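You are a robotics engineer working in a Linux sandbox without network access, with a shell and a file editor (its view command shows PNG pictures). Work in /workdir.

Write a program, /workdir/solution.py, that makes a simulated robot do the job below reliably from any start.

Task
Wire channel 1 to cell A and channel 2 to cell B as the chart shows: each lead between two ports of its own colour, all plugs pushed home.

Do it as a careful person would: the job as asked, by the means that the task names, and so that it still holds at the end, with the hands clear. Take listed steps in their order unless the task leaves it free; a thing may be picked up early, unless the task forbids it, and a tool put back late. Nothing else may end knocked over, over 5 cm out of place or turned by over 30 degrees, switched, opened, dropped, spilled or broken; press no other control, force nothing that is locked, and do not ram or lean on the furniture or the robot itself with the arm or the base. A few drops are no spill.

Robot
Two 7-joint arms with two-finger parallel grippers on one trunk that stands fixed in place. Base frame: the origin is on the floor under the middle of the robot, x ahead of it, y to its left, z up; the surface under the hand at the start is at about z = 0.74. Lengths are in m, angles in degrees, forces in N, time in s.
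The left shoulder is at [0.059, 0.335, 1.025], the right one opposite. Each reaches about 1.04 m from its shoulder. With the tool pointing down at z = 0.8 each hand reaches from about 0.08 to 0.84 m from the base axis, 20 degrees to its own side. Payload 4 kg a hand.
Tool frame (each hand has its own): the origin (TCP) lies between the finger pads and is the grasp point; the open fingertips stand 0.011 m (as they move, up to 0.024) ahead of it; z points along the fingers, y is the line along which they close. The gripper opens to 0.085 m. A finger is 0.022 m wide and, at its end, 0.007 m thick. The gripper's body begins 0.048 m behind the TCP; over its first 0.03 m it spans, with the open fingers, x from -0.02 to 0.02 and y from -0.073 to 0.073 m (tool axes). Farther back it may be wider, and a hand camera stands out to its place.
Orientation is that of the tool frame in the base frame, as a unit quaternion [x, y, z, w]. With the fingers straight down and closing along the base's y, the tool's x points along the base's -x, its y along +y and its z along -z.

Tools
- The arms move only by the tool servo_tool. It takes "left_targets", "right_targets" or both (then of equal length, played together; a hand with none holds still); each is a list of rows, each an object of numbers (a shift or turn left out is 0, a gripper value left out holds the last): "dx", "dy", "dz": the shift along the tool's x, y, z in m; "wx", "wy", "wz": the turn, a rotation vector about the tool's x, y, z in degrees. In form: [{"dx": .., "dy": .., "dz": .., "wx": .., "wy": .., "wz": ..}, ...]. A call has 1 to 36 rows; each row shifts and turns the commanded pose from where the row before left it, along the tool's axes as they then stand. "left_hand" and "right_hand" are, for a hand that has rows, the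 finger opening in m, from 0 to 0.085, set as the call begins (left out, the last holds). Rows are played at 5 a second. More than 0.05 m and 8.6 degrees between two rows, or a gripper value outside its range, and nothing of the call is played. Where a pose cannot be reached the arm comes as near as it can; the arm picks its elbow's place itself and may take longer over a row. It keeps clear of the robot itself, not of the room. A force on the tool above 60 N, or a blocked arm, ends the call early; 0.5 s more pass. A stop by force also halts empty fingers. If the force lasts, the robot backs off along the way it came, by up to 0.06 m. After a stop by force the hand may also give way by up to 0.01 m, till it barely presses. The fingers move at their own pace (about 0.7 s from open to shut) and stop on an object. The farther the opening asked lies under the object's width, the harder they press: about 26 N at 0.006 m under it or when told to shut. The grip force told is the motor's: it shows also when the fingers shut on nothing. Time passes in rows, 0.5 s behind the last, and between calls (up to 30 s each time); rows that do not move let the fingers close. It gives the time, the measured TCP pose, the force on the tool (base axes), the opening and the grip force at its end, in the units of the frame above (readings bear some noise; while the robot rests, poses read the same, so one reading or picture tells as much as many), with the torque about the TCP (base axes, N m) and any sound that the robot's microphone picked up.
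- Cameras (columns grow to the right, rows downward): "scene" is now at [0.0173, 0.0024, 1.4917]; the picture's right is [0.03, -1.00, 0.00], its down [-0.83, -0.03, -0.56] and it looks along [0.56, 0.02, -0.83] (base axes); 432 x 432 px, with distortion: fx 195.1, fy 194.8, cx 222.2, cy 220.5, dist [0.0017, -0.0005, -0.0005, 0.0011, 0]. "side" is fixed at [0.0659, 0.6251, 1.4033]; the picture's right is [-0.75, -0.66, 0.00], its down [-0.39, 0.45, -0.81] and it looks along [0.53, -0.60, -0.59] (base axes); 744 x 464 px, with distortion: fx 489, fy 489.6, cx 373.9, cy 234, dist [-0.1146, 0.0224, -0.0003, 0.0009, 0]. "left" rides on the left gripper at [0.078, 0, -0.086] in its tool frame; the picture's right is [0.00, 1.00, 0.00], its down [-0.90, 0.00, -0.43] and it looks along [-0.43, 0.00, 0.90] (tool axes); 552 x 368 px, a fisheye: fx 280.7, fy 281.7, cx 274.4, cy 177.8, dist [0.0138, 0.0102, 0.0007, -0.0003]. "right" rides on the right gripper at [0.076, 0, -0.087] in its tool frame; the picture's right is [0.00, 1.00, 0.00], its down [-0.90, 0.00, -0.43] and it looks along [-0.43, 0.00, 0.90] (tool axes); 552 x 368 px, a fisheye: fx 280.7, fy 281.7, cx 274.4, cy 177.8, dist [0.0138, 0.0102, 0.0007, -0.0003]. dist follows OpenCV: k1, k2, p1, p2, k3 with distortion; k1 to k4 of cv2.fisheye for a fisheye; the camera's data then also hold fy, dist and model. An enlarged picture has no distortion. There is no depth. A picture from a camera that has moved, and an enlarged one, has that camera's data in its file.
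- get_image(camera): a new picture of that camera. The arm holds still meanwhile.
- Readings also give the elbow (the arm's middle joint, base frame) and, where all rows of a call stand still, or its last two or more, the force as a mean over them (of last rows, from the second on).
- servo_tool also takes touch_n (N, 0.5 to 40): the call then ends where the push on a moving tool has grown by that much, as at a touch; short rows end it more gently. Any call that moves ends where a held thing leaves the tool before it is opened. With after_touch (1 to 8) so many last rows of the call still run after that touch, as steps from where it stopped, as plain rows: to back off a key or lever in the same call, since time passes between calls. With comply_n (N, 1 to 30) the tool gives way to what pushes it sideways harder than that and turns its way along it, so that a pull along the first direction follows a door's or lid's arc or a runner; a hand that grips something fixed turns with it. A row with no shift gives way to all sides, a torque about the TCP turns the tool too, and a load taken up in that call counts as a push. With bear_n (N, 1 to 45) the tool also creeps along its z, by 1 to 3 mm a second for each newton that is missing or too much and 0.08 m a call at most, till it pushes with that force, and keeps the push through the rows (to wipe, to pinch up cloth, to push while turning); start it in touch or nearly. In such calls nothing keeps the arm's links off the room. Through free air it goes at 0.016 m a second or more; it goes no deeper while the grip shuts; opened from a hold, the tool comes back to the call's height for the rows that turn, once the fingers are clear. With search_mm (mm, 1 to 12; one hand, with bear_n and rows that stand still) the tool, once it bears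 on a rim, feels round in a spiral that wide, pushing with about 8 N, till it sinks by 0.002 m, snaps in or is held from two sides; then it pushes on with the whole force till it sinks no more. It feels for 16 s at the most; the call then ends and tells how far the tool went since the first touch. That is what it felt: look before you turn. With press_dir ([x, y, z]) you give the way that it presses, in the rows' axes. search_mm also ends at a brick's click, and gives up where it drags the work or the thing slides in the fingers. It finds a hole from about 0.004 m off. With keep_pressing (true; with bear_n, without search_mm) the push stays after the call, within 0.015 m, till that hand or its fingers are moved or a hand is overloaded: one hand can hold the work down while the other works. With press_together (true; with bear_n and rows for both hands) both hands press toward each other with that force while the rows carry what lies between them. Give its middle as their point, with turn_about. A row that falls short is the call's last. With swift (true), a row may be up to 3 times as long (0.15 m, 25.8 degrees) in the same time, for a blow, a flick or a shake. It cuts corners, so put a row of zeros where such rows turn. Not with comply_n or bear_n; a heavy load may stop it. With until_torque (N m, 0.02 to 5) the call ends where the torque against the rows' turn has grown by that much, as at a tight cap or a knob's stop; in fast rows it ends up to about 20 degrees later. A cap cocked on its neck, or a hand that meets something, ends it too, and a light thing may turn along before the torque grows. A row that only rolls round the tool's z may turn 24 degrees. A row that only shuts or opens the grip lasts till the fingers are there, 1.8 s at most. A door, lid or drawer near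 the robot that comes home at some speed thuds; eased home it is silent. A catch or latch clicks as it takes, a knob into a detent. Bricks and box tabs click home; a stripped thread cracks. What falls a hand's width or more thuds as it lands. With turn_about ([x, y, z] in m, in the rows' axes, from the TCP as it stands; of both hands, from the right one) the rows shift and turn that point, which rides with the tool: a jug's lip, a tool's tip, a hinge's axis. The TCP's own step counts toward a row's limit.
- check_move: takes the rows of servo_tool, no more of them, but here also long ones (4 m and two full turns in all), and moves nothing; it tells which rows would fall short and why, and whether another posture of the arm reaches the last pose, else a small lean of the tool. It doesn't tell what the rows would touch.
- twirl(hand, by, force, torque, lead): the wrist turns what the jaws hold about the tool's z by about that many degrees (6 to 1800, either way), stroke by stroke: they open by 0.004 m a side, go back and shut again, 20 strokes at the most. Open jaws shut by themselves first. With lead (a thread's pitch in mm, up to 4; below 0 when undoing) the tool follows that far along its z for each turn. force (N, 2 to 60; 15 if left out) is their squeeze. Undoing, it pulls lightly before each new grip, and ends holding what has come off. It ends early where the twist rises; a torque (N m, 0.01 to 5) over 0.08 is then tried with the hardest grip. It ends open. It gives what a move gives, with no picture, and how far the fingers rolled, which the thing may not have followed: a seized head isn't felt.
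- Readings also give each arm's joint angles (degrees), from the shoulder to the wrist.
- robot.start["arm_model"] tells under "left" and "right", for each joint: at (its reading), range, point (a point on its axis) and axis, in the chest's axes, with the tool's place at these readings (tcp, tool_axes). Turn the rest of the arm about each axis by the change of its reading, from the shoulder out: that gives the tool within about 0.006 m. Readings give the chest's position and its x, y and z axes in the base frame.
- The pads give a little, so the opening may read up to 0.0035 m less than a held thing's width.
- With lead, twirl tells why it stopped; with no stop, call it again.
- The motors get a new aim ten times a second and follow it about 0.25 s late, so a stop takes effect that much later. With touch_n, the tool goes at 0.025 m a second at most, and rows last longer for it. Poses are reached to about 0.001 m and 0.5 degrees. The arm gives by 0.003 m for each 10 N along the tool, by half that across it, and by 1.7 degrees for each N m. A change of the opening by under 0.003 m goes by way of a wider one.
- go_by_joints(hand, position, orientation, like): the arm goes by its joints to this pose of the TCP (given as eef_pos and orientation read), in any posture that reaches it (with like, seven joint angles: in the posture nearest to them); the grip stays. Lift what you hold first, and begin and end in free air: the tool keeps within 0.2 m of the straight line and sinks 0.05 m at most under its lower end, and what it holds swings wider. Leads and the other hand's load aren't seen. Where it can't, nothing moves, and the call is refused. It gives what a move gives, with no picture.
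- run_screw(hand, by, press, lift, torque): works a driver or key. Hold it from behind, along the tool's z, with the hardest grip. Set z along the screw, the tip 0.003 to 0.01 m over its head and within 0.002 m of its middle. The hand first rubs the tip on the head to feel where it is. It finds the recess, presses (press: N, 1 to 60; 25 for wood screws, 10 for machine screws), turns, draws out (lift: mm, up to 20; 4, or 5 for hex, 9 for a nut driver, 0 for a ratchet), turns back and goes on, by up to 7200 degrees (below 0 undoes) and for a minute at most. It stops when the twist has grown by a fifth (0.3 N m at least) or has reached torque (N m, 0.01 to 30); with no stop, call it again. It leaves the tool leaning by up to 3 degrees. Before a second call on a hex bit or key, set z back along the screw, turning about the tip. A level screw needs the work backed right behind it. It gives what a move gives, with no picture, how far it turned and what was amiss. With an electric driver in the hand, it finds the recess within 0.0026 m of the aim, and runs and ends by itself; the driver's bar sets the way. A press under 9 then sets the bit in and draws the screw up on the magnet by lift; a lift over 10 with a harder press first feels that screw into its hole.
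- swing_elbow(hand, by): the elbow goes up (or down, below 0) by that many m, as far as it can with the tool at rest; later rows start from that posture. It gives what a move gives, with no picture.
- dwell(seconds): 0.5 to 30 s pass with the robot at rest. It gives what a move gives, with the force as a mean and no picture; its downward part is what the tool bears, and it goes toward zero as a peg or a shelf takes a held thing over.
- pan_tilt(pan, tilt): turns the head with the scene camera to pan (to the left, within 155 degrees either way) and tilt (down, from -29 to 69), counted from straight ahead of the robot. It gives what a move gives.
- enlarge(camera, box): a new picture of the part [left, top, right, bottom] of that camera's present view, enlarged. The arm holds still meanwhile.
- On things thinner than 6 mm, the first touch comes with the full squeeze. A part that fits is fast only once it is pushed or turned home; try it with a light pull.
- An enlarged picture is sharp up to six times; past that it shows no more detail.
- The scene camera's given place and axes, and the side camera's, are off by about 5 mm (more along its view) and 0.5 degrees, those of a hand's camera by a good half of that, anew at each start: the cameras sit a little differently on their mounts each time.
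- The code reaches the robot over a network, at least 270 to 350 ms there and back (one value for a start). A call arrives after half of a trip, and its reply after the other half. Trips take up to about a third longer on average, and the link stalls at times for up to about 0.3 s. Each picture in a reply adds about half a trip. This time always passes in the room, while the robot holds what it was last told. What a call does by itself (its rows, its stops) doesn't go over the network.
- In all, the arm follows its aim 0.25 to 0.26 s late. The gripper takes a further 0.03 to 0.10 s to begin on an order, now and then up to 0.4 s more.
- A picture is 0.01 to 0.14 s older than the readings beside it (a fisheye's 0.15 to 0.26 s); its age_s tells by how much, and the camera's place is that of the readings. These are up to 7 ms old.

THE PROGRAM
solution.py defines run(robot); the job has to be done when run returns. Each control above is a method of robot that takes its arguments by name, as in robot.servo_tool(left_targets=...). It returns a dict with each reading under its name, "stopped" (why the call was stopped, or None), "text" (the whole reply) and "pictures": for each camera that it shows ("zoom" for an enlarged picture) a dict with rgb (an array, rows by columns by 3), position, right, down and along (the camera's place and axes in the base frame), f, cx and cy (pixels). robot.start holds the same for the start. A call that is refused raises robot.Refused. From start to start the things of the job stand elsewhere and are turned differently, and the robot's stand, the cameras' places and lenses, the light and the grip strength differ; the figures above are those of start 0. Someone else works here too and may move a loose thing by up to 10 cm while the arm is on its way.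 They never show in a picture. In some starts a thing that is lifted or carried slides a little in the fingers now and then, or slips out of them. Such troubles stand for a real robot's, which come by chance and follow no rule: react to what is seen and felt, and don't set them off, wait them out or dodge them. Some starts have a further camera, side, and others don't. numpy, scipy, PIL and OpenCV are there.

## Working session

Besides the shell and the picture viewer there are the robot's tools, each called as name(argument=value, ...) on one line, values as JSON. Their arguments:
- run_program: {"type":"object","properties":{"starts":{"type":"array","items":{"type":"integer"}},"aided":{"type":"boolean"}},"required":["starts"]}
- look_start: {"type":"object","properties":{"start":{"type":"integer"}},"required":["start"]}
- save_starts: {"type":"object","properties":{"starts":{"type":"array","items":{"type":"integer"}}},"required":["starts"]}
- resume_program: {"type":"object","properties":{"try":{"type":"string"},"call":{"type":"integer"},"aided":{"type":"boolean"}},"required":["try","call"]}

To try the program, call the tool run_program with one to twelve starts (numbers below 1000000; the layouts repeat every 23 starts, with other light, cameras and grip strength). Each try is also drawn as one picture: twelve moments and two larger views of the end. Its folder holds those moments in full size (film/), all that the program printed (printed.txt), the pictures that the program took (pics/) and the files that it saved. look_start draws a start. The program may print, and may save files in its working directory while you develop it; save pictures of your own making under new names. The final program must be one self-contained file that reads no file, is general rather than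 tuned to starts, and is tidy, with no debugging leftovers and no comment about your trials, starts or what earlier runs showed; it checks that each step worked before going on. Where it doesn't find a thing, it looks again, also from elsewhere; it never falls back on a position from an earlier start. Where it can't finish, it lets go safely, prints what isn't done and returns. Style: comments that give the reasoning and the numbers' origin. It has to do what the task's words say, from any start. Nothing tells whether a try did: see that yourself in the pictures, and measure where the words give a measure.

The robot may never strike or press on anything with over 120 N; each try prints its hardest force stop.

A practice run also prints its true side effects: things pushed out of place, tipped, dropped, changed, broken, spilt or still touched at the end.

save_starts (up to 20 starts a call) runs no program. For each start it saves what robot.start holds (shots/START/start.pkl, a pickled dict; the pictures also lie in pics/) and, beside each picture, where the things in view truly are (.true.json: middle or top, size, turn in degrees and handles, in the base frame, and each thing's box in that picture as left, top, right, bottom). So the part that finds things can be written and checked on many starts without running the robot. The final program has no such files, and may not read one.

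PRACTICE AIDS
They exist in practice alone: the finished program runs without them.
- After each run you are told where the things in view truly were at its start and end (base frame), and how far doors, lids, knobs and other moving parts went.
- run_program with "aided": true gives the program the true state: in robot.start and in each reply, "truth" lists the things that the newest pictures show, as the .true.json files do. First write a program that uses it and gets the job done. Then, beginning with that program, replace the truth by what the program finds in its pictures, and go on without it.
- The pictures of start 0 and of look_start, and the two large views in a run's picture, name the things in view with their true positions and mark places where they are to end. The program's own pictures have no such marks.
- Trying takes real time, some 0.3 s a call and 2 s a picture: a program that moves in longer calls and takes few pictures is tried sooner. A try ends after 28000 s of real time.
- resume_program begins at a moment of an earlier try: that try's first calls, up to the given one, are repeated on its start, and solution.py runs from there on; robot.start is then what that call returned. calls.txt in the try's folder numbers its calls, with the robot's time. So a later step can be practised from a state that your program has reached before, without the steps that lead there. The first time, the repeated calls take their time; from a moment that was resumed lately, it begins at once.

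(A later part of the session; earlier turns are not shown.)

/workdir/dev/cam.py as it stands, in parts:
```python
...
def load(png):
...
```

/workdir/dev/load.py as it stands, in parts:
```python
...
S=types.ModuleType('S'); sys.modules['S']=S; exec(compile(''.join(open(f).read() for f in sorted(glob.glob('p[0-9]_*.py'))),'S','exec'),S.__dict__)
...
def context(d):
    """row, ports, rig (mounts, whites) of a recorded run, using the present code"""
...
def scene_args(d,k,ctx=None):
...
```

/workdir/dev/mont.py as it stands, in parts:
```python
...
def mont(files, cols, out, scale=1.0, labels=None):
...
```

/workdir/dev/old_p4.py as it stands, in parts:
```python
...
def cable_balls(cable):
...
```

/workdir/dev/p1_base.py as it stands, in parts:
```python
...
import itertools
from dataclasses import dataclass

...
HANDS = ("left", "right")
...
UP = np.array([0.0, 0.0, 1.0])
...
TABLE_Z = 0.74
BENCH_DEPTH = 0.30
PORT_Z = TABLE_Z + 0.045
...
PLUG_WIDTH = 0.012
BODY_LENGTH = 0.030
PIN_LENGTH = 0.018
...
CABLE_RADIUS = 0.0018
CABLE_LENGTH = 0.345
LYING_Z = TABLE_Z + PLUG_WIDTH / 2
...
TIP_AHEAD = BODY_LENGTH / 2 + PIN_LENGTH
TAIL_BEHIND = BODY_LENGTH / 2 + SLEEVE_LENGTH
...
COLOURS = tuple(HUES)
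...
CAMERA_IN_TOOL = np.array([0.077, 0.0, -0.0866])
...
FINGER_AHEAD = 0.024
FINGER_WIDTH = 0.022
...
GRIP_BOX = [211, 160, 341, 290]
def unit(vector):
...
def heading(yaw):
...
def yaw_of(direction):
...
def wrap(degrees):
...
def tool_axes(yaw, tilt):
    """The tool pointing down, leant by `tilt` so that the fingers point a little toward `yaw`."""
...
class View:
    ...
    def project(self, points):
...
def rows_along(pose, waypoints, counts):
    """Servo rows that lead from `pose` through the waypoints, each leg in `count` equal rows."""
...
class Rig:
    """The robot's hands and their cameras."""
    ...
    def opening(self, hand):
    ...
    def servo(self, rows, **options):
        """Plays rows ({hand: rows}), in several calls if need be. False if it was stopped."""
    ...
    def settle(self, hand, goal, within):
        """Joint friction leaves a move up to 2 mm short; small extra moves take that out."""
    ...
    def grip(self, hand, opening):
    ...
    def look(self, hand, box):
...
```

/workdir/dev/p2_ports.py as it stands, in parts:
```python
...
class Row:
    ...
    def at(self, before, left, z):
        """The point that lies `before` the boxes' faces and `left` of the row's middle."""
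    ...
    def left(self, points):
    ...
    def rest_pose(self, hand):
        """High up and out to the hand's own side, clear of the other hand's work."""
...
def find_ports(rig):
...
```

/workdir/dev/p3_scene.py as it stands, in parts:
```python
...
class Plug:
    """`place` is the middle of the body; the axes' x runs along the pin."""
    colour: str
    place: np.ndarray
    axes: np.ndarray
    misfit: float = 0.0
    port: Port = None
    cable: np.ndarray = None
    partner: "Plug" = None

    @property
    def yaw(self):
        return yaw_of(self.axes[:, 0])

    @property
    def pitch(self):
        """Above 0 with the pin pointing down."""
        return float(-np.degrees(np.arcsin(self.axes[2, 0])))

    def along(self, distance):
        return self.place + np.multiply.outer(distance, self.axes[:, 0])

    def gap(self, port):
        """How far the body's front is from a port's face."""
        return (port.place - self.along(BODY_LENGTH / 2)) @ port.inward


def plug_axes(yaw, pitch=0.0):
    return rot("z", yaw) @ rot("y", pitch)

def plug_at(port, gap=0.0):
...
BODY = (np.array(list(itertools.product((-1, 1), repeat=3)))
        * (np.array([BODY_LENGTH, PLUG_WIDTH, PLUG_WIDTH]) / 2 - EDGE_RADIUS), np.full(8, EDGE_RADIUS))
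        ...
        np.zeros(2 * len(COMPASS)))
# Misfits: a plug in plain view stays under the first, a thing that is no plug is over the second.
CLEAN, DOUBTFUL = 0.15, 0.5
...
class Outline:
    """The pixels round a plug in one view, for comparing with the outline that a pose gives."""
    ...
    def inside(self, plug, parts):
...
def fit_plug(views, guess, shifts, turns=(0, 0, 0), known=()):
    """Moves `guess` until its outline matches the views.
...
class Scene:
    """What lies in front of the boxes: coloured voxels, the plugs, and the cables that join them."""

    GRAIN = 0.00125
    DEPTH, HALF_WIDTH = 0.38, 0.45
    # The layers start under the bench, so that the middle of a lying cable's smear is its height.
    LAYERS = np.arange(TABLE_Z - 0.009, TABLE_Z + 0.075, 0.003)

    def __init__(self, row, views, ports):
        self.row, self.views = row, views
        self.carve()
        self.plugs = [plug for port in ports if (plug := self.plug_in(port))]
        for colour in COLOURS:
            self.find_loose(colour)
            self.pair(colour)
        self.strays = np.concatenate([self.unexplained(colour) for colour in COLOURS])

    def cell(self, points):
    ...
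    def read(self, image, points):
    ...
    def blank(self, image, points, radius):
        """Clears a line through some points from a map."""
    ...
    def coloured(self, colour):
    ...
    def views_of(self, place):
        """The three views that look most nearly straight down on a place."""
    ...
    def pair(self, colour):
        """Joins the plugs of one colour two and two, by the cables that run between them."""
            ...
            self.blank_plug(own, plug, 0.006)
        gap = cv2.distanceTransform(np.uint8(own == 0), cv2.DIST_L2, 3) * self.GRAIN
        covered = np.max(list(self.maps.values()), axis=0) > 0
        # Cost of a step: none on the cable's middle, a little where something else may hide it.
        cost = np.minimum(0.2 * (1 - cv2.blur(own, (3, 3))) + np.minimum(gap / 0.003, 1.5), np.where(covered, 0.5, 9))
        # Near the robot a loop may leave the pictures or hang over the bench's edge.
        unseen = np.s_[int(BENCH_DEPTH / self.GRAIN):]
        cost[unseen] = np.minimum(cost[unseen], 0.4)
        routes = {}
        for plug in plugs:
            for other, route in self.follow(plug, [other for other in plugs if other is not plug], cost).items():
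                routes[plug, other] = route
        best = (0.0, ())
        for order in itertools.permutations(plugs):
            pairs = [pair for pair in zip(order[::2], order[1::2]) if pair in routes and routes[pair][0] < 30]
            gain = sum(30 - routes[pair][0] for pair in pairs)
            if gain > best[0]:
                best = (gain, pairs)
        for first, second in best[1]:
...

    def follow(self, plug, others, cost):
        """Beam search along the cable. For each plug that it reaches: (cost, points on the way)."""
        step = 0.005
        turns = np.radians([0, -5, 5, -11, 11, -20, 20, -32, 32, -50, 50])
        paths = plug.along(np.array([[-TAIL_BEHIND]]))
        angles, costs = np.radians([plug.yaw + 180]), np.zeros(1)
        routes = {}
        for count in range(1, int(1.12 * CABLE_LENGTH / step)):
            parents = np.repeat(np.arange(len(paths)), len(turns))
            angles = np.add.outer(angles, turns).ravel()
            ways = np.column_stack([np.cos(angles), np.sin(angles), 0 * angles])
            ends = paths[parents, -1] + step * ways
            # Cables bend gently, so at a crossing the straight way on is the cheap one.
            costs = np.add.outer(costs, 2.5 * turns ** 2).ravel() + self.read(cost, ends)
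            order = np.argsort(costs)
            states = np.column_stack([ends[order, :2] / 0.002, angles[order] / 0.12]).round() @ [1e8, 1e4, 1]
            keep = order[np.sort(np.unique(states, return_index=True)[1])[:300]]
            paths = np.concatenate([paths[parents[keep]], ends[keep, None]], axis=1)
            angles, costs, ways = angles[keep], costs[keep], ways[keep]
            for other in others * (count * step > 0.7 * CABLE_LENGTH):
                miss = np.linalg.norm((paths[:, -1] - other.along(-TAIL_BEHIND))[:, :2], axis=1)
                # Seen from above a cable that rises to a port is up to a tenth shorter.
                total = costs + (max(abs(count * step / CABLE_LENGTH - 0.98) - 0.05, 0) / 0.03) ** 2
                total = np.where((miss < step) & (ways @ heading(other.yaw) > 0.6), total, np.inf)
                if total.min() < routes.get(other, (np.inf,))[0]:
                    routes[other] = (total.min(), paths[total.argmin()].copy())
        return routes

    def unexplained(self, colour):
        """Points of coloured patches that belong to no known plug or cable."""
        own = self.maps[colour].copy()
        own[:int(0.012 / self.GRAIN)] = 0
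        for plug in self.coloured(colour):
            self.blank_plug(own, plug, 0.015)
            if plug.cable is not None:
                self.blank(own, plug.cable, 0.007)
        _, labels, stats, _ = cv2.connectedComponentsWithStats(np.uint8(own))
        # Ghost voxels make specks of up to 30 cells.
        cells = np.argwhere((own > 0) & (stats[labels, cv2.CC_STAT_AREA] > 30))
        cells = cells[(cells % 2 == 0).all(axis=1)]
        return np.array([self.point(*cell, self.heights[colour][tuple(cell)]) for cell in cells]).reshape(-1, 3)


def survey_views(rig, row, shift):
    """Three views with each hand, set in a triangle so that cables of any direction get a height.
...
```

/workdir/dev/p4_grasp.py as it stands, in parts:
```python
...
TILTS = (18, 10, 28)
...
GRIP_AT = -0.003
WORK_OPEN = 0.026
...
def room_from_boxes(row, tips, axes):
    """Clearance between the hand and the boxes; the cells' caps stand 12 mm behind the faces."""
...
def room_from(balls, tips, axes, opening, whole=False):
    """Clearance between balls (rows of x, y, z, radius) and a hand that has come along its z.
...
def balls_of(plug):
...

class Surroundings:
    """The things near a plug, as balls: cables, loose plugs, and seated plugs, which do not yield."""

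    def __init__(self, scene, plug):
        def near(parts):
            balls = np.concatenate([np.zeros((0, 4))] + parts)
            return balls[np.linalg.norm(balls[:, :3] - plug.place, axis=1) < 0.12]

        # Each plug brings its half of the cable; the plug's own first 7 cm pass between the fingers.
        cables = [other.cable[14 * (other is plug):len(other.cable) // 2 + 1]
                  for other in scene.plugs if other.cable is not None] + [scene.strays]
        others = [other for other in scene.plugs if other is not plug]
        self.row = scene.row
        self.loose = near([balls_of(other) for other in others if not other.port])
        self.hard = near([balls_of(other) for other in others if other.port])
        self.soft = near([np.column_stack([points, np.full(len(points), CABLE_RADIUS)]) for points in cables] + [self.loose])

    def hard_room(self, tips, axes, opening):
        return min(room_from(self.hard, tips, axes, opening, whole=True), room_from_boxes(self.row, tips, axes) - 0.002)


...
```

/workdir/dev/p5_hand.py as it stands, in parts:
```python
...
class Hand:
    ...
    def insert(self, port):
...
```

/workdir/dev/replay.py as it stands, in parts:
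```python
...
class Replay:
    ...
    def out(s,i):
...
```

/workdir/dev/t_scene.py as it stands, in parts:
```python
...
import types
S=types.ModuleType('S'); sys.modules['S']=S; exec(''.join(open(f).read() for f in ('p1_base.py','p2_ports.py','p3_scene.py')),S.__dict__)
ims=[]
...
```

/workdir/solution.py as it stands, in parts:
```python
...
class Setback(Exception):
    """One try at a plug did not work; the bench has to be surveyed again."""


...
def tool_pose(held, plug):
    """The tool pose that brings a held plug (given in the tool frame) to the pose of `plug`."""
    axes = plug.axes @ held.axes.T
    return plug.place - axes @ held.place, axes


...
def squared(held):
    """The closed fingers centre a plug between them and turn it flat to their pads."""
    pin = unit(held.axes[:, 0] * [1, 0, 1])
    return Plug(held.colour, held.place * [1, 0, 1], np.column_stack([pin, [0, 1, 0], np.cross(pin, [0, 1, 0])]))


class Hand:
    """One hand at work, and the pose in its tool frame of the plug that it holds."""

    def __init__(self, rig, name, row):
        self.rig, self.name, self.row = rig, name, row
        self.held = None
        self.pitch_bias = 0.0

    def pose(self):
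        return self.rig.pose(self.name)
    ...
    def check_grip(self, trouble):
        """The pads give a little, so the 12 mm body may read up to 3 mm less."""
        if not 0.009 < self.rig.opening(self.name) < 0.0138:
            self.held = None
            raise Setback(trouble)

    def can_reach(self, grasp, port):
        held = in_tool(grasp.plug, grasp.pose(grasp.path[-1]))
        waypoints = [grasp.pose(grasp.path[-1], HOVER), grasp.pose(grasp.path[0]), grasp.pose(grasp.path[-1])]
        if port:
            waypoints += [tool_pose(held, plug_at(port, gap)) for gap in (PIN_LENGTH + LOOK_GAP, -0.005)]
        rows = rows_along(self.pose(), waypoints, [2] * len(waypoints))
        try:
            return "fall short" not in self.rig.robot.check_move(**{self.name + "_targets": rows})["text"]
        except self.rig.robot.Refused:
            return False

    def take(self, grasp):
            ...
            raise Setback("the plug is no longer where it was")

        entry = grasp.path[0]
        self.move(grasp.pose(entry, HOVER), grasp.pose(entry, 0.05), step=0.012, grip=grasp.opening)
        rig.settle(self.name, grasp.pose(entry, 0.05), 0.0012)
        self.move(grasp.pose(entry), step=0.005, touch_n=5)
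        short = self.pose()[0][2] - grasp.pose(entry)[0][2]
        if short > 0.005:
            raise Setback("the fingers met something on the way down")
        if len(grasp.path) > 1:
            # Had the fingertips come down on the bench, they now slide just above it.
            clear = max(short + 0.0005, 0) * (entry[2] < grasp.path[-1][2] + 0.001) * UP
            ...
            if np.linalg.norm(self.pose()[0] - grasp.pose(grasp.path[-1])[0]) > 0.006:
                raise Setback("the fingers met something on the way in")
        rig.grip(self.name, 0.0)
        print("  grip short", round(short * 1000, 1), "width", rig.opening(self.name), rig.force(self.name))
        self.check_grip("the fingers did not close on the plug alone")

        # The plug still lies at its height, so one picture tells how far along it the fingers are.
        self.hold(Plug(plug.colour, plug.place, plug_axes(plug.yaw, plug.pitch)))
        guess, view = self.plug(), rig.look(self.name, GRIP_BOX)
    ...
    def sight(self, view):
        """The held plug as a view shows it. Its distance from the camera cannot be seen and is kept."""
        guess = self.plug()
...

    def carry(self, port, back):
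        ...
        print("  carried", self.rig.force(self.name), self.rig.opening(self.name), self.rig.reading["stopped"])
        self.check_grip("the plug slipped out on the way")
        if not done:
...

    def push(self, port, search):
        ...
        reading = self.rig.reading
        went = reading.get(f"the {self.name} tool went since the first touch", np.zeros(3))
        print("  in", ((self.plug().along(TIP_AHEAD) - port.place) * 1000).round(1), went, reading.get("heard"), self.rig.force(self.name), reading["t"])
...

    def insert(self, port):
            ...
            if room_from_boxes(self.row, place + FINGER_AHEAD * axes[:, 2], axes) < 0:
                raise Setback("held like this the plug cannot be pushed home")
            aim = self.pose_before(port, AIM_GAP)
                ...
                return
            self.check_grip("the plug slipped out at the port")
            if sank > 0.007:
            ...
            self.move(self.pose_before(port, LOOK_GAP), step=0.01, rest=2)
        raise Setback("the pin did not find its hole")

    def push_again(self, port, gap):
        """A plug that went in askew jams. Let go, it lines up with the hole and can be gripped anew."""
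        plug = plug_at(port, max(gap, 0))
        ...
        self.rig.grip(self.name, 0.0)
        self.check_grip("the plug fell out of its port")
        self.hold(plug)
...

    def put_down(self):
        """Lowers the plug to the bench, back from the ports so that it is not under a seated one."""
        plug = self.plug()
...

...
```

```bash
cd /workdir/dev; cat > t14.py <<'EOF'
from load import *
from scipy.spatial.transform import Rotation as R
for d in sys.argv[1:]:
    r=Replay(d); out=[]
    for h in ('left','right'):
        ref=None
        for i,(n,kw,o,_) in enumerate(r.log):
            if n!='servo_tool' or h+'_targets' not in kw: continue
            p=np.array(o[h+'_eef_pos']); A=R.from_quat(o[h+'_orientation']).as_matrix(); tips=p+0.024*A[:,2]
            T=[t for t in (o.get('truth') or []) if 'plug' in t['name'] and np.linalg.norm(np.array(t['centre'])-tips)<0.02]
            if not T or not 0.009<o[h+'_gripper_width']<0.014 or 'search_mm' in kw: ref=None; continue
            t=min(T,key=lambda t:np.linalg.norm(np.array(t['centre'])-tips))
            cur=np.append(A.T@(np.array(t['centre'])-tips)*1000,(90-t.get('tilt',90))+np.degrees(np.arccos(-A[2,2])))
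            if ref is not None and (np.abs(cur-ref)[:3].max()>1.6 or abs(cur-ref)[3]>2.5): out.append((i,h[0],(cur-ref).round(0).tolist()))
            ref=cur
    print(d[-8:],out)
EOF
python3 t14.py ../runs/010_start*; grep -h hover ../runs/010_start*/notes.txt | awk '{print $NF}' | sort -n | tail -8 | tr '\n' ' '; grep -B2 'no longer' ../runs/010_start*/notes.txt | cut -c1-200 | head -4; python3 - <<'EOF'
import sys; sys.path.insert(0,'/workdir/dev')
from replay import *
r=Replay('/workdir/runs/010_start8')
for i in range(308,338):
    n,kw,o,_=r.log[i]
    if n=='servo_tool' and (312<i<319 or i>331): print(i,[k for k in kw if 'targ' not in k],o['left_eef_pos'],o['left_wrist_force'],o['left_gripper_width'],(o['stopped'] or '')[:50])
EOF
```

```text
0_start0 []
_start12 []
_start17 []
_start18 [(371, 'r', [-0.0, 1.0, -0.0, -7.0])]
_start20 []
0_start3 [(369, 'r', [-1.0, -0.0, -1.0, -4.0])]
0_start7 []
0_start8 []
0.32 0.35 0.36 0.36 0.37 0.48 0.48 0.49 ../runs/010_start18/notes.txt-yellow port of cell B right from 0.121 -0.163 0.751 52 7 cost 15.1 11.0 tilt 11 open 0.026 entry [46.  0. -2.] final [-0.  0. -2.] back 0.0
../runs/010_start18/notes.txt-  hover [ 6.7 -0.2 -0. ] 0.2 0.16
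../runs/010_start18/notes.txt:  ! the plug is no longer where it was
--
313 ['left_hand'] [0.5934, 0.1527, 0.7672] [0.3, 0.3, 0.4] 0.0122 
315 ['left_hand'] [0.5934, 0.1527, 0.7672] [-0.2, -0.7, 0.9] 0.0218 
316 [] [0.5984, 0.1556, 0.8963] [13.6, -2.2, -14.9] 0.0213 stopped in row 8 (left hand): the force on the too
317 ['left_hand', 'right_hand'] [0.585, 0.08, 1.0291] [-0.8, 0.3, -0.2] 0.085 
332 ['left_hand'] [0.5887, 0.1508, 0.7682] [-0.3, 0.1, 0.4] 0.0119 
334 ['left_hand'] [0.5887, 0.1508, 0.7682] [-0.2, 0.0, 0.0] 0.0216 
335 [] [0.5865, 0.1521, 0.9127] [39.7, -2.0, -39.3] 0.0199 
336 ['left_hand', 'right_hand'] [0.5946, 0.1373, 0.902] [19.5, -8.0, -24.1] 0.0602 stopped in row 2 (left hand): the force on the too
```

```bash
cd /workdir; ls runs | tr '\n' ' '; du -sh runs; df -h . | tail -1; cat dev/build.sh; cat dev/mont.py; sed -n '70,179p' dev/p2_ports.py
```

```text
003_start0 004_start0 005_start0 006_start0 006_start10 006_start15 006_start17 006_start20 006_start7 007_start0 007_start17 007_start18 007_start20 007_start7 007_start8 008_start0 008_start7 009_start0 010_start0 010_start12 010_start17 010_start18 010_start20 010_start3 010_start7 010_start8 1.4G	runs
/dev/vda        252G  2.9G   79G   4% /
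#!/bin/sh
cd /workdir/dev; cat p[0-9]_*.py $1 > ../solution.py; python3 -m py_compile ../solution.py && wc -l ../solution.py
import cv2, numpy as np, sys
def mont(files, cols, out, scale=1.0, labels=None):
    ims=[cv2.imread(f) if isinstance(f,str) else f for f in files]
    ims=[cv2.resize(i,None,fx=scale,fy=scale,interpolation=cv2.INTER_AREA if scale<1 else cv2.INTER_CUBIC) for i in ims]
    h=max(i.shape[0] for i in ims); w=max(i.shape[1] for i in ims)
    rows=(len(ims)+cols-1)//cols
    M=np.zeros((rows*h,cols*w,3),np.uint8)
    for k,i in enumerate(ims):
        i=i.copy()
        l=labels[k] if labels else (files[k][-22:] if isinstance(files[k],str) else str(k))
        cv2.putText(i,str(l),(3,14),0,0.45,(255,0,255),1)
        M[k//cols*h:k//cols*h+i.shape[0],k%cols*w:k%cols*w+i.shape[1]]=i
    cv2.imwrite(out,M)
if __name__=='__main__':
    mont(sys.argv[4:],int(sys.argv[2]),sys.argv[1],float(sys.argv[3]))
            ports = first + np.outer(offsets - offset, left)
            miss = np.linalg.norm(ports[:, None] - np.array(blobs), axis=2).min(axis=1)
            met = np.maximum(0, 1 - (miss / 0.018) ** 2).sum()
            if met > best[1]:
                best = (Row(ports.mean(axis=0), yaw_of(left) - 90), met)
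    return best


def find_row(rig):
    """Looks ahead with both hands, then from other places, until the row is plain."""
    blobs = []
    for ahead, aside, tilt in ((0.50, 0.17, 25), (0.56, 0.25, 22), (0.44, 0.15, 12), (0.50, 0.36, 25)):
        rig.move({hand: [(np.array([ahead, aside * SIDE[hand], TABLE_Z + 0.30]), tool_axes(0, tilt))]
                  for hand in HANDS}, grip=WIDE_OPEN, rest=2)
        for hand in HANDS:
            blobs += ring_blobs(rig.look(hand, WIDE_BOX))
        row, met = fit_row(blobs)
        # Half the row, shifted onto the other half, meets up to nine ports; so ask for more.
        if met > 9.5:
            return row
    raise GiveUp("the row of ports was not found")


def ring_in(view, guess, yaw):
    """Colour and pixel of the ring near `guess`, from its outline on the box's face, or None."""
    reach, grain = 0.022, 0.0004
    size = int(2 * reach / grain)
    right, down = grain * heading(yaw - 90), -grain * UP
    corner = guess - size / 2 * (right + down)
    chroma = view.rectify(view.chroma, corner, right, down, (size, size))
    for colour in COLOURS:
        mask = view.rectify(view.cover[colour], corner, right, down, (size, size)) > 0.5
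        if mask.sum() * grain ** 2 < RING_RADIUS ** 2:
            continue
        # Reflections on the glossy face have the rings' hues but are much dimmer.
        mask &= chroma > 0.55 * np.percentile(chroma[mask], 75)
        for outline in cv2.findContours(np.uint8(mask), cv2.RETR_EXTERNAL, cv2.CHAIN_APPROX_NONE)[0]:
            if len(outline) < 60:
                continue
            (column, line), diameters, _ = cv2.fitEllipse(outline)
            radii = np.array(diameters) * grain / 2
            fill = cv2.contourArea(outline) * grain ** 2 / (np.pi * radii.prod())
            if np.abs(radii - RING_RADIUS).max() < 0.0013 and abs(fill - 1) < 0.03:
                return colour, view.project(corner + column * right + line * down)
    return None


def adjust(views, middles, yaw):
    """Fits the camera's mounting error and two port triples to the rings seen in `views`.

    Returns the mounting error, the triples' middles, the row's yaw, the colours seen at each of
    the six ports and the mean miss in pixels.
    """
    guesses = np.concatenate([triple(middle, yaw) for middle in middles])
    seen = [(view, index, *ring) for view in views for index, guess in enumerate(guesses)
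            if (ring := ring_in(view, guess, yaw))]

    def misses(x):
        for view in views:
            view.remount(x[:6])
        ports = np.concatenate([triple(np.append(xy, PORT_Z), x[10]) for xy in x[6:10].reshape(2, 2)])
        # The mount is told to about 3 mm and 0.3 degrees, a ring found to about 0.2 pixels.
        return np.concatenate([view.project(ports[index]) - pixel for view, index, _, pixel in seen]
                              + [0.2 * x[:3] / 0.003, 0.2 * x[3:6] / 0.005])

    fit = least_squares(misses, np.concatenate([np.zeros(6), middles[:, :2].ravel(), [yaw]]),
                        x_scale=[0.001] * 10 + [0.1], loss="soft_l1", f_scale=0.4)
    colours = [[colour for _, at, colour, _ in seen if at == index] for index in range(6)]
    middles = np.column_stack([fit.x[6:10].reshape(2, 2), [PORT_Z] * 2])
    return fit.x[:6], middles, fit.x[10], colours, np.abs(misses(fit.x)).mean()


def measure_ports(rig, row, hand):
    """Finds the hand's six ports and calibrates its camera on them.

    The told camera pose is several millimetres off, more than a pin has room in its hole. That
    error turns with the hand while the ports stay put, so views from several sides separate them.
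    """
    names = ("cell A", "channel 1") if hand == "left" else ("channel 2", "cell B")
    offsets = TRIPLE_OFFSETS[:2] if hand == "left" else TRIPLE_OFFSETS[2:]
    middles, yaw = np.array([row.at(0, offset, PORT_Z) for offset in offsets]), row.yaw
    other = HANDS[hand == "left"]
    # Turn of the hand, its tilt, and the camera's elevation and distance as seen from the ports.
    stands = [(0, 10, 58, 0.27), (-28, 25, 44, 0.24), (0, 42, 28, 0.22), (28, 25, 44, 0.24),
              (14, 35, 36, 0.22), (-14, 18, 50, 0.23), (-18, 38, 32, 0.23)]
    views = []
    for turn, tilt, elevation, distance in stands:
        back = UP * np.sin(np.radians(elevation)) - heading(yaw + turn) * np.cos(np.radians(elevation))
        stand = camera_pose(middles.mean(axis=0) + distance * back, tool_axes(yaw + turn, tilt))
        rig.move({hand: [stand], other: [row.rest_pose(other)]}, rest=2)
        views.append(rig.look(hand, WIDE_BOX))
        if len(views) < 4:
            continue
        # The second pass looks for the rings again where the first one put them.
        for _ in range(2):
            rig.mount[hand], middles, yaw, seen, miss = adjust(views, middles, yaw)
        colours = [max(COLOURS, key=votes.count) for votes in seen]
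        if (miss < 0.4 and sum(map(len, seen)) >= 18 and all(seen)
                and set(colours[:3]) == set(colours[3:]) == set(COLOURS)):
            places = np.concatenate([triple(middle, yaw) for middle in middles])
            return [Port(f"{colour} port of {names[index // 3]}", hand, colour, place, heading(yaw))
                    for index, (colour, place) in enumerate(zip(colours, places))]
    raise GiveUp(f"the ports of {names[0]} and {names[1]} could not be measured")


def find_ports(rig):
    row = find_row(rig)
    ports = [port for hand in HANDS for port in measure_ports(rig, row, hand)]
    middle = np.mean([port.place for port in ports], axis=0)
    return Row(middle, yaw_of(ports[0].place - ports[-1].place) - 90), ports
```

```bash
cd /workdir/dev; cat > t15.py <<'EOF'
from load import *
ims=[]
for a in sys.argv[1:]:
    d,ks=a.split(':'); r=Replay('../runs/'+d)
    for k in map(int,ks.split(',')):
        while r.log[k][0]!='enlarge': k+=1
        im=r.out(k)['pictures']['zoom']['rgb'][...,::-1].copy(); ims.append(cv2.resize(im,(int(380*im.shape[1]/im.shape[0]),380)))
mont(ims,4,'m.png',1)
EOF
python3 t15.py 010_start8:307,314,333,337; ls ../runs/010_start8/pics | wc -l; ls ../runs/010_start8/film
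```

```text
316
00_0s.png
01_25s.png
02_52s.png
03_90s.png
04_128s.png
05_166s.png
06_218s.png
07_275s.png
08_354s.png
09_498s.png
10_622s.png
11_759s.png
```

View /workdir/dev/m.png

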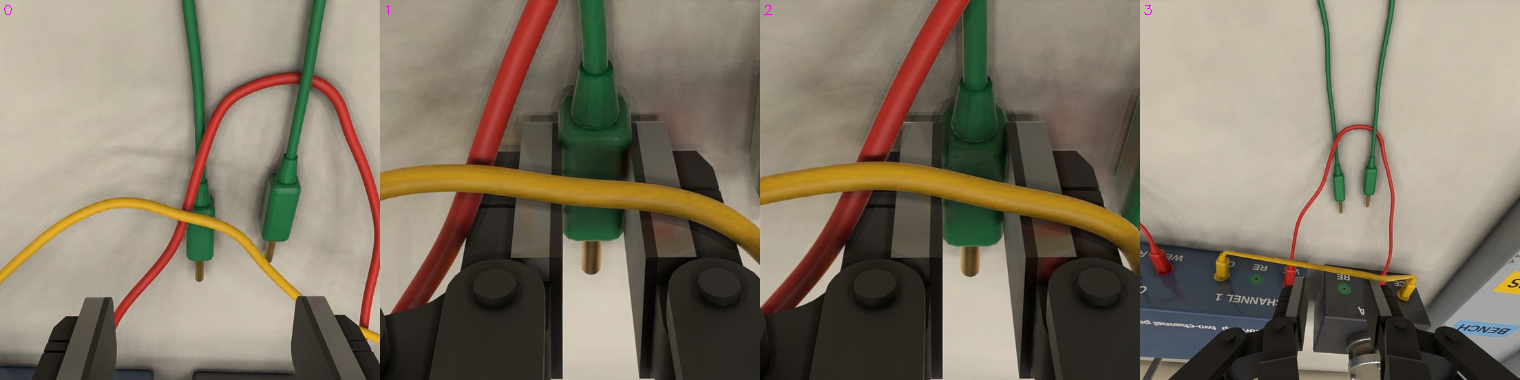

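```bash
cd /workdir/dev; export OMP_NUM_THREADS=1 OPENBLAS_NUM_THREADS=1; cat > t16.py <<'EOF'
from load import *
for a in sys.argv[1:]:
    d,ks=a.split(':'); d='../runs/'+d; ctx=context(d)
    for k in map(int,ks.split(',')):
        sc=S.Scene(*scene_args(d,k,ctx)); A=[];B=[]
        for p in sc.plugs:
            if p.port:
                home=S.plug_at(p.port); V=sc.views_of(home.place)
                q=S.fit_plug(V,S.plug_at(p.port,max(p.gap(p.port),0)),[0.004*p.port.inward,0.001*home.axes[:,1],0.0005*S.UP],known=[(home,[S.RING])])
                A.append(p.gap(p.port)*1000); B.append(q.gap(p.port)*1000)
        print(a,np.round(A,1),np.round(B,1))
EOF
cat > t17.py <<'EOF'
from load import *
import itertools
def line(p):
    a=np.arange(S.TIP_AHEAD,-S.TAIL_BEHIND,-0.005)
    c=np.concatenate([p.along(a),p.cable,p.partner.along(a[::-1])]); return (c[:-1,None]+np.diff(c,axis=0)[:,None]*np.array([0,.33,.67])[:,None]).reshape(-1,3)
for d in sys.argv[1:]:
    d='../runs/'+d; ctx=context(d); sc=S.Scene(*scene_args(d,0,ctx)); row=sc.row
    L=sorted([p for p in sc.plugs if p.cable is not None and row.left(p.place)>row.left(p.partner.place)],key=lambda p:-row.left(p.place))
    out=[]
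    for (i,p),(j,q) in itertools.combinations(enumerate(L),2):
        a,b=line(p),line(q); D=np.linalg.norm((a[:,None]-b)[...,:2],axis=2); ia,ib=np.nonzero(D<0.003)
        if len(ia):
            dz=(a[ia,2]-b[ib,2])*1000
            vis=[]
            for pts,c in((a[ia],p.colour),(b[ib],q.colour)):
                vis.append(np.mean([v.cover[c][tuple(np.rint(v.project(x)).astype(int)[::-1])] for x in pts for v in sc.views_of(x)]))
            out.append('%s%d/%s%d n%d dz %.1f vis %.2f'%(p.colour[0],i,q.colour[0],j,len(ia),np.median(dz),vis[0]-vis[1]))
    print(d[-8:],' | '.join(out))
EOF
(python3 t16.py 010_start7:12,16 010_start3:14 010_start8:16 010_start20:12 010_start17:12 010_start12:14 010_start18:12 > /tmp/a.txt &); python3 t17.py 010_start{0,3,7,8,12,17,18,20}; sleep 5; cat /tmp/a.txt
```

```text
0_start0 r1/y2 n36 dz 3.0 vis 0.33 | r3/y4 n52 dz 2.7 vis 0.89
0_start3 y2/r3 n101 dz 2.7 vis 0.56
0_start7 g0/r1 n52 dz -3.1 vis -0.98
0_start8 
_start12 r1/y2 n16 dz 4.2 vis -0.79 | r3/y4 n33 dz 3.4 vis 0.13
_start17 g0/r1 n41 dz -1.5 vis -0.28
_start18 g0/r1 n42 dz -2.7 vis -0.56 | r3/y4 n97 dz -5.7 vis -0.87 | y4/g5 n60 dz 4.5 vis 0.92
_start20 y2/y3 n13 dz 1.2 vis 0.09 | y2/r4 n62 dz -5.3 vis 0.61 | y3/r4 n39 dz -4.2 vis -0.88
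```

```bash
sleep 15; cat /tmp/a.txt; cd /workdir/dev; python3 - <<'EOF'
from load import *
ims=[]
for d,ks in (('010_start12',(2,)),('010_start20',(2,)),('010_start8',(2,)),('010_start17',(2,))):
    row,V,_=scene_args('../runs/'+d,0); r=Replay('../runs/'+d); i=pickle.load(open('../runs/'+d+'/scenes.pkl','rb'))[0][0]
    idx=[j for j in range(i) if r.log[j][0]=='enlarge'][-6:]
    k=idx[4] if d[-2:]=='20' else idx[2]
    ims.append(r.out(k)['pictures']['zoom']['rgb'][::-1,::-1,::-1].copy())
mont(ims,2,'m.png',0.95)
EOF
```

```text
010_start7:12,16 [ 1.3  0.5  0.5  0.4  2.1  0.2 -0.   0.7  1.2  0.1] [ 1.3  0.5  0.5  0.4  2.1  0.2 -0.   0.9  1.2  0. ]
010_start7:12,16 [ 1.6  1.2  0.8  0.9  0.5  2.  -0.  -0.3  0.5  1.4 -0.1] [ 1.6  0.8  0.7  0.8  0.7  2.1  0.  -0.2  0.7  1.3 -0.1]
010_start3:14 [ 0.3  0.8  0.3  0.1  0.1  0.6  0.2  0.   0.3  0.1  0.7 -0.3] [ 0.2  0.6  0.1  0.   0.1  0.8  0.2  0.   0.3 -0.3  0.8 -0.4]
010_start8:16 [ 6.9  0.4  0.2  0.1  0.3  0.4  0.7 -0.   1.  -0.2] [ 7.6  0.3  0.2  0.1  0.3  0.4  0.7 -0.   1.1 -0.2]
010_start20:12 [ 0.4  0.9  0.4  0.3  0.7  0.5  0.4  0.8  0.   1.6 -0.1] [ 0.6  0.8  0.5  0.3  0.8  0.7  0.4  0.9 -0.1  1.6 -0.3]
010_start17:12 [ 0.3  0.4  1.5  2.7  0.5  1.4  1.   0.3  1.4 -0.1] [ 0.4  0.2  1.4  2.7  0.4  1.4  0.9  0.1  1.4 -0.1]
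010_start12:14 [ 0.2 -0.1 -0.8  0.5  0.3 -0.6  0.8 -0.7] [ 0.2 -0.3 -0.8  0.6  0.4 -0.7  0.7 -0.7]
010_start18:12 [ 0.3 -0.2  0.4  0.6  0.7  0.3  0.5  0.3] [ 0.4 -0.5  0.5  0.8  0.8  0.3  0.6  0.3]
```

View /workdir/dev/m.png

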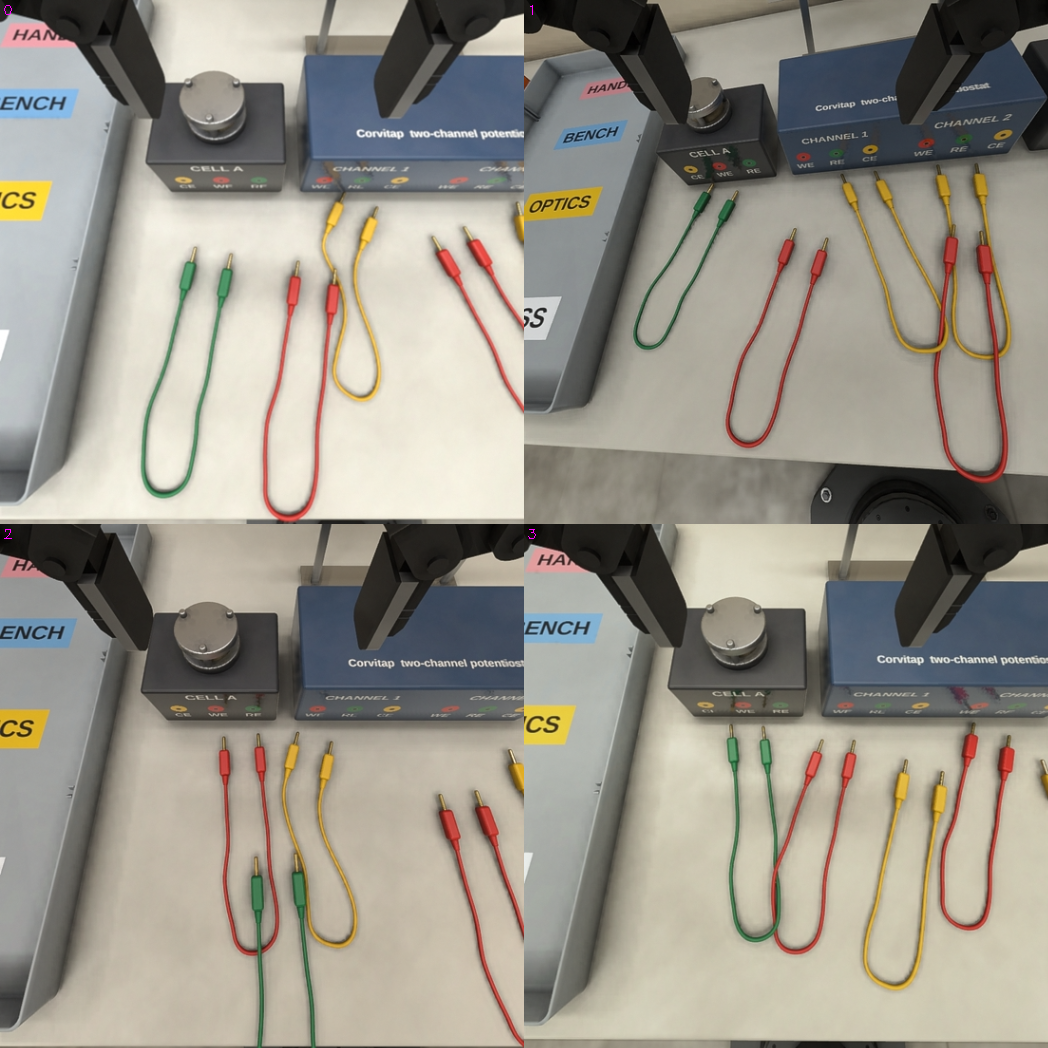

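```bash
cd /workdir/dev; mkdir -p v1; cp p[0-9]_*.py v1/; python3 - <<'EOF'
s=open('p3_scene.py').read()
old=s[s.index("        routes = {}\n        for plug in plugs:\n            for other, route"):s.index("    def follow(")]
new='''        routes = {(plug, other): route for plug in plugs
                  for other, route in self.follow(plug, [other for other in plugs if other is not plug], cost).items()}
        best = (0.0, ())
        for order in itertools.permutations(plugs):
            pairs = [pair for pair in zip(order[::2], order[1::2]) if routes.get(pair, (np.inf,))[0] < self.LOST]
            best = max(best, (sum(self.LOST - routes[pair][0] for pair in pairs), pairs), key=lambda choice: choice[0])
        for first, second in best[1]:
            first.join(second, self.raised(colour, routes[first, second][1]))

        rest = sorted((plug for plug in plugs if not plug.partner), key=lambda plug: self.row.left(plug.place))
        for plug in rest:
            route_cost, route = routes[plug, None]
            plug.cable = self.raised(colour, route)
            # A plug that is hidden still lies at the end of its cable.
            if len(self.coloured(colour)) < 4 and route_cost < self.LOST and 0 < self.row.before(route[-1]) < BENCH_DEPTH:
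                axes = plug_axes(yaw_of(route[-1] - route[-4]))
                self.plugs.append(Plug(colour, route[-1] + TAIL_BEHIND * axes[:, 0], axes, misfit=np.inf))
                plug.join(self.plugs[-1], plug.cable)
        # Where a cable could not be followed all the way, neighbours belong together.
        if len(plugs) == 4:
            for first, second in zip(rest[::2], rest[1::2]):
                first.partner, second.partner = second, first

    def raised(self, colour, cable):
        """Gives the points of a cable their heights."""
        seen = self.read(self.maps[colour], cable) > 0
        if seen.any():
            # Where cables cross, ghost voxels give single wrong heights.
            heights = median_filter(self.read(self.heights[colour], cable[seen]), 7, mode="nearest")
            cable[:, 2] = np.interp(np.arange(len(cable)), np.flatnonzero(seen), heights)
        return cable

'''
s=s.replace(old,new)
s=s.replace('''"""Beam search along the cable. For each plug that it reaches: (cost, points on the way)."""
        step = 0.005
''','''"""Beam search along the cable. Gives (cost, points on the way) for each plug that it
        reaches, and under None for the best way of a cable's length, wherever that ends."""
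        step = CABLE_STEP
''')
s=s.replace('''            for other in others * (count * step''','''            if count == int(0.96 * CABLE_LENGTH / step):
                routes[None] = (costs[0], paths[0].copy())
            for other in others * (count * step''')
s=s.replace('''    LAYERS = np.arange(TABLE_Z - 0.009, TABLE_Z + 0.075, 0.003)
''','''    LAYERS = np.arange(TABLE_Z - 0.009, TABLE_Z + 0.075, 0.003)
    # A way along a cable that costs this much has crossed 10 cm of bare bench.
    LOST = 30
''')
s=s.replace('''        return (port.place - self.along(BODY_LENGTH / 2)) @ port.inward
''','''        return (port.place - self.along(BODY_LENGTH / 2)) @ port.inward

    def join(self, other, cable):
        self.partner, self.cable, other.partner, other.cable = other, cable, self, cable[::-1]
''')
s=s.replace('''    """`place` is the middle of the body; the axes' x runs along the pin."""''','''    """`place` is the middle of the body; the axes' x runs along the pin; `cable` starts at the sleeve."""''')
s=s.replace('''            if plug.cable is not None:
                self.blank(own, plug.cable, 0.007)
''','''            self.blank(own, plug.cable[:HALF_CABLE], 0.007)
''')
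s=s.replace('''# Misfits: a plug in plain''','''# A cable is kept as points this far apart; each plug stands for its half of them.
CABLE_STEP = 0.005
HALF_CABLE = int(CABLE_LENGTH / 2 / CABLE_STEP) + 2
# Misfits: a plug in plain''')
s+='''

def survey(rig, row, ports, shift):
    """The scene; if plugs are missing from it, with more views from other places."""
    views = survey_views(rig, row, (0, 0))
    scene = Scene(row, views, ports)
    if sum(plug.misfit < DOUBTFUL for plug in scene.plugs) < len(ports):
        scene = Scene(row, views + survey_views(rig, row, shift), ports)
    return scene
'''
open('p3_scene.py','w').write(s)

s=open('p4_grasp.py').read()
s=s[:s.index("class Surroundings")]+'''def cable_balls(points, radius=CABLE_RADIUS):
    return np.column_stack([points, np.full(len(points), radius)])


def shortage(room):
    """One unit of cost for each millimetre under the 3 that the survey may be off, three under 0."""
    return (max(0.003 - room, 0) + 2 * max(-room, 0)) / 0.001


class Surroundings:
    """The things near a plug, as balls: soft ones, and seated plugs, which do not yield.

    The leads in `finished` are taken as they will lie once they are plugged in.
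    """

    def __init__(self, scene, plug, finished=()):
        def near(parts):
            balls = np.concatenate([np.zeros((0, 4))] + parts)
            return balls[np.linalg.norm(balls[:, :3] - plug.place, axis=1) < 0.17]

        others = [other for other in scene.plugs if other is not plug and not any(other in lead.plugs for lead in finished)]
        # The first 10 cm of the plug's own cable pass between the fingers.
        cables = [plug.cable[20:HALF_CABLE], scene.strays] + [other.cable[:HALF_CABLE] for other in others]
        self.row = scene.row
        self.soft = near([cable_balls(points) for points in cables] + [lead.arch for lead in finished]
                         + [balls_of(other) for other in others if not other.port])
        # A plug that is yet to be seated gets 6 mm more room, as loose ones may shift meanwhile.
        self.hard = near([balls_of(other) for other in others if other.port]
                         + [balls_of(plug_at(port)) + [0, 0, 0, 0.006] for lead in finished for port in lead.ports])

    def hard_room(self, tips, axes, opening):
        return min(room_from(self.hard, tips, axes, opening, whole=True), room_from_boxes(self.row, tips, axes) - 0.002)

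    def low_room(self, tips, axes, opening):
        """Cables more than 18 mm above the fingertips can be pushed aside and do not count here."""
        return room_from(self.soft[self.soft[:, 2] < tips[2] + 0.018], tips, axes, opening)

    def hindrance(self, plug):
        """About what it would cost to grasp a plug that lay so."""
        hand = plug.along(GRIP_AT) - 0.002 * UP, plug_axes(plug.yaw) @ tool_axes(0, TILTS[0]), WORK_OPEN
        return (min(2 * shortage(self.hard_room(*hand)), 18) + min(shortage(self.low_room(*hand)), 12)
                + min(shortage(room_from(self.soft, *hand)), 3))


@dataclass
class Grasp:
    """A way to take hold of `plug`. The fingertips come down on `path[0]` and then follow the path.

    A grasp on the cable has a `stalk`, the length of cable between the fingers and the plug.
    """
    plug: Plug
    axes: np.ndarray
    opening: float
    path: list
    cost: float
    stalk: float = 0.0

    def pose(self, tips, raised=0.0):
        return tips - (FINGER_AHEAD + raised) * self.axes[:, 2], self.axes


# A cable that got between the fingers would be dragged along. So where one hangs in the way, the
# fingers come down this far to the side and push it off as they move in.
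ASIDES = (0.0, -0.012, 0.012, -0.02, 0.02, -0.028, 0.028, -0.037, 0.037)


def best_way_in(grasps, around, tried):
    """Of some grasps, the one with the cheapest way in. `tried` lists where the fingers have been."""
    best = None
    for cost, grasp, aside in sorted(((grasp.cost + (2 + abs(aside) / 0.02) * (aside != 0), grasp, aside)
                                      for grasp in grasps for aside in ASIDES), key=lambda way: way[0]):
        if best and cost >= best.cost:
            break
        path, hand = grasp.path, (grasp.axes, grasp.opening)
        if aside:
            # Going sideways, the fingertips pass 2.5 mm over the plug.
            over = path[0] + (PLUG_WIDTH + 0.0015) * UP
            path = [over + aside * grasp.axes[:, 1], over, path[0]]
            cost += shortage(around.low_room(path[-1], *hand))
        cost += shortage(room_from(around.soft, path[0], *hand))
        cost += sum(3 * (np.linalg.norm(path[0] - place) < 0.007) + 2 * (np.linalg.norm(path[-1] - place) < 0.018)
                    for place in tried)
        if not best or cost < best.cost:
            cost += 2 * max(shortage(around.hard_room(tips, *hand)) for tips in path)
        if not best or cost < best.cost:
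            best = replace(grasp, path=path, cost=cost)
    return best


def tips_round(middle, thickness, axes):
    """The fingertips' lowest corner goes to 1 mm above a thing's underside, and above the bench."""
    corner = FINGER_WIDTH / 2 * abs(axes[2, 0])
    return np.append(middle[:2], max(middle[2] - thickness / 2, TABLE_Z) + 0.001 + corner)


def body_grasp(plug, around, tried, tilt, turn=0):
    """The best grasp on the body at a tilt. With a `turn` of 180 the hand faces the plug's tail."""
    axes = plug_axes(plug.yaw, plug.pitch) @ tool_axes(turn, tilt)
    # Raised by 3 mm, the fingers stay above cables that lie beside the plug.
    grasps = [Grasp(plug, axes, opening, [tips_round(plug.along(along), PLUG_WIDTH, axes) + raised * UP],
                    abs(along - GRIP_AT) / 0.006 + raised / 0.002 + (WORK_OPEN - opening) / 0.006 + abs(tilt - TILTS[0]) / 16)
              for along in (GRIP_AT, 0.0, -0.008, -0.013) for raised in (0.0, 0.003) for opening in (WORK_OPEN, 0.020, 0.017)]
    return best_way_in(grasps, around, tried)


def cable_grasp(plug, around, tried, tilt):
    """The best grasp on the cable behind a plug. Once it is pulled, the plug trails straight ahead."""
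    grasps = []
    for index in range(1, 17):
        point, stalk = plug.cable[index], index * CABLE_STEP
        level = plug_axes(yaw_of(plug.cable[index - 1] - plug.cable[index + 1]))
        trailing = Plug(plug.colour, point + (TAIL_BEHIND + stalk) * level[:, 0] + 0.003 * UP, level)
        axes = level @ tool_axes(0, tilt)
        # A cable's height is seen to about 3 mm, so the fingers reach that much lower.
        grasps += [Grasp(trailing, axes, opening, [tips_round(point, 0.012, axes) - 0.001 * UP],
                         2 + stalk / 0.015 + (0.018 - opening) / 0.004, stalk) for opening in (0.018, 0.011)]
    return best_way_in(grasps, around, tried)


def best_spot(grasp, around):
    """Where to lay a grasped plug so that it is easier to take later, as (cost, spot)."""
    plug, row = grasp.plug, around.row
    now = wrap(plug.yaw - row.yaw)
    spots = []
    for before, aside, yaw in itertools.product(np.arange(0.075, 0.23, 0.015), np.arange(-0.07, 0.071, 0.01), (-25, 0, 25)):
        turn = np.clip(yaw - now, -90, 90)
        spot = Plug(plug.colour, row.at(before, row.left(plug.place) + aside, LYING_Z), plug_axes(plug.yaw + turn))
        way = (spot.place - plug.place) * [1, 1, 0]
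        # A shorter move would change nothing, and a long stalk cannot push.
        if np.linalg.norm(way) > 0.02 and grasp.stalk * (way @ plug.axes[:, 0]) < 0.0005:
            spots.append((np.linalg.norm(way) / 0.025 + abs(turn) / 90 + abs(now + turn) / 25, spot))
    best = (np.inf, None)
    for cost, spot in sorted(spots, key=lambda option: option[0]):
        if cost >= best[0]:
            break
        turned = spot.axes @ plug.axes.T
        tips, hand = spot.place + turned @ (grasp.path[-1] - plug.place), (turned @ grasp.axes, PLUG_WIDTH)
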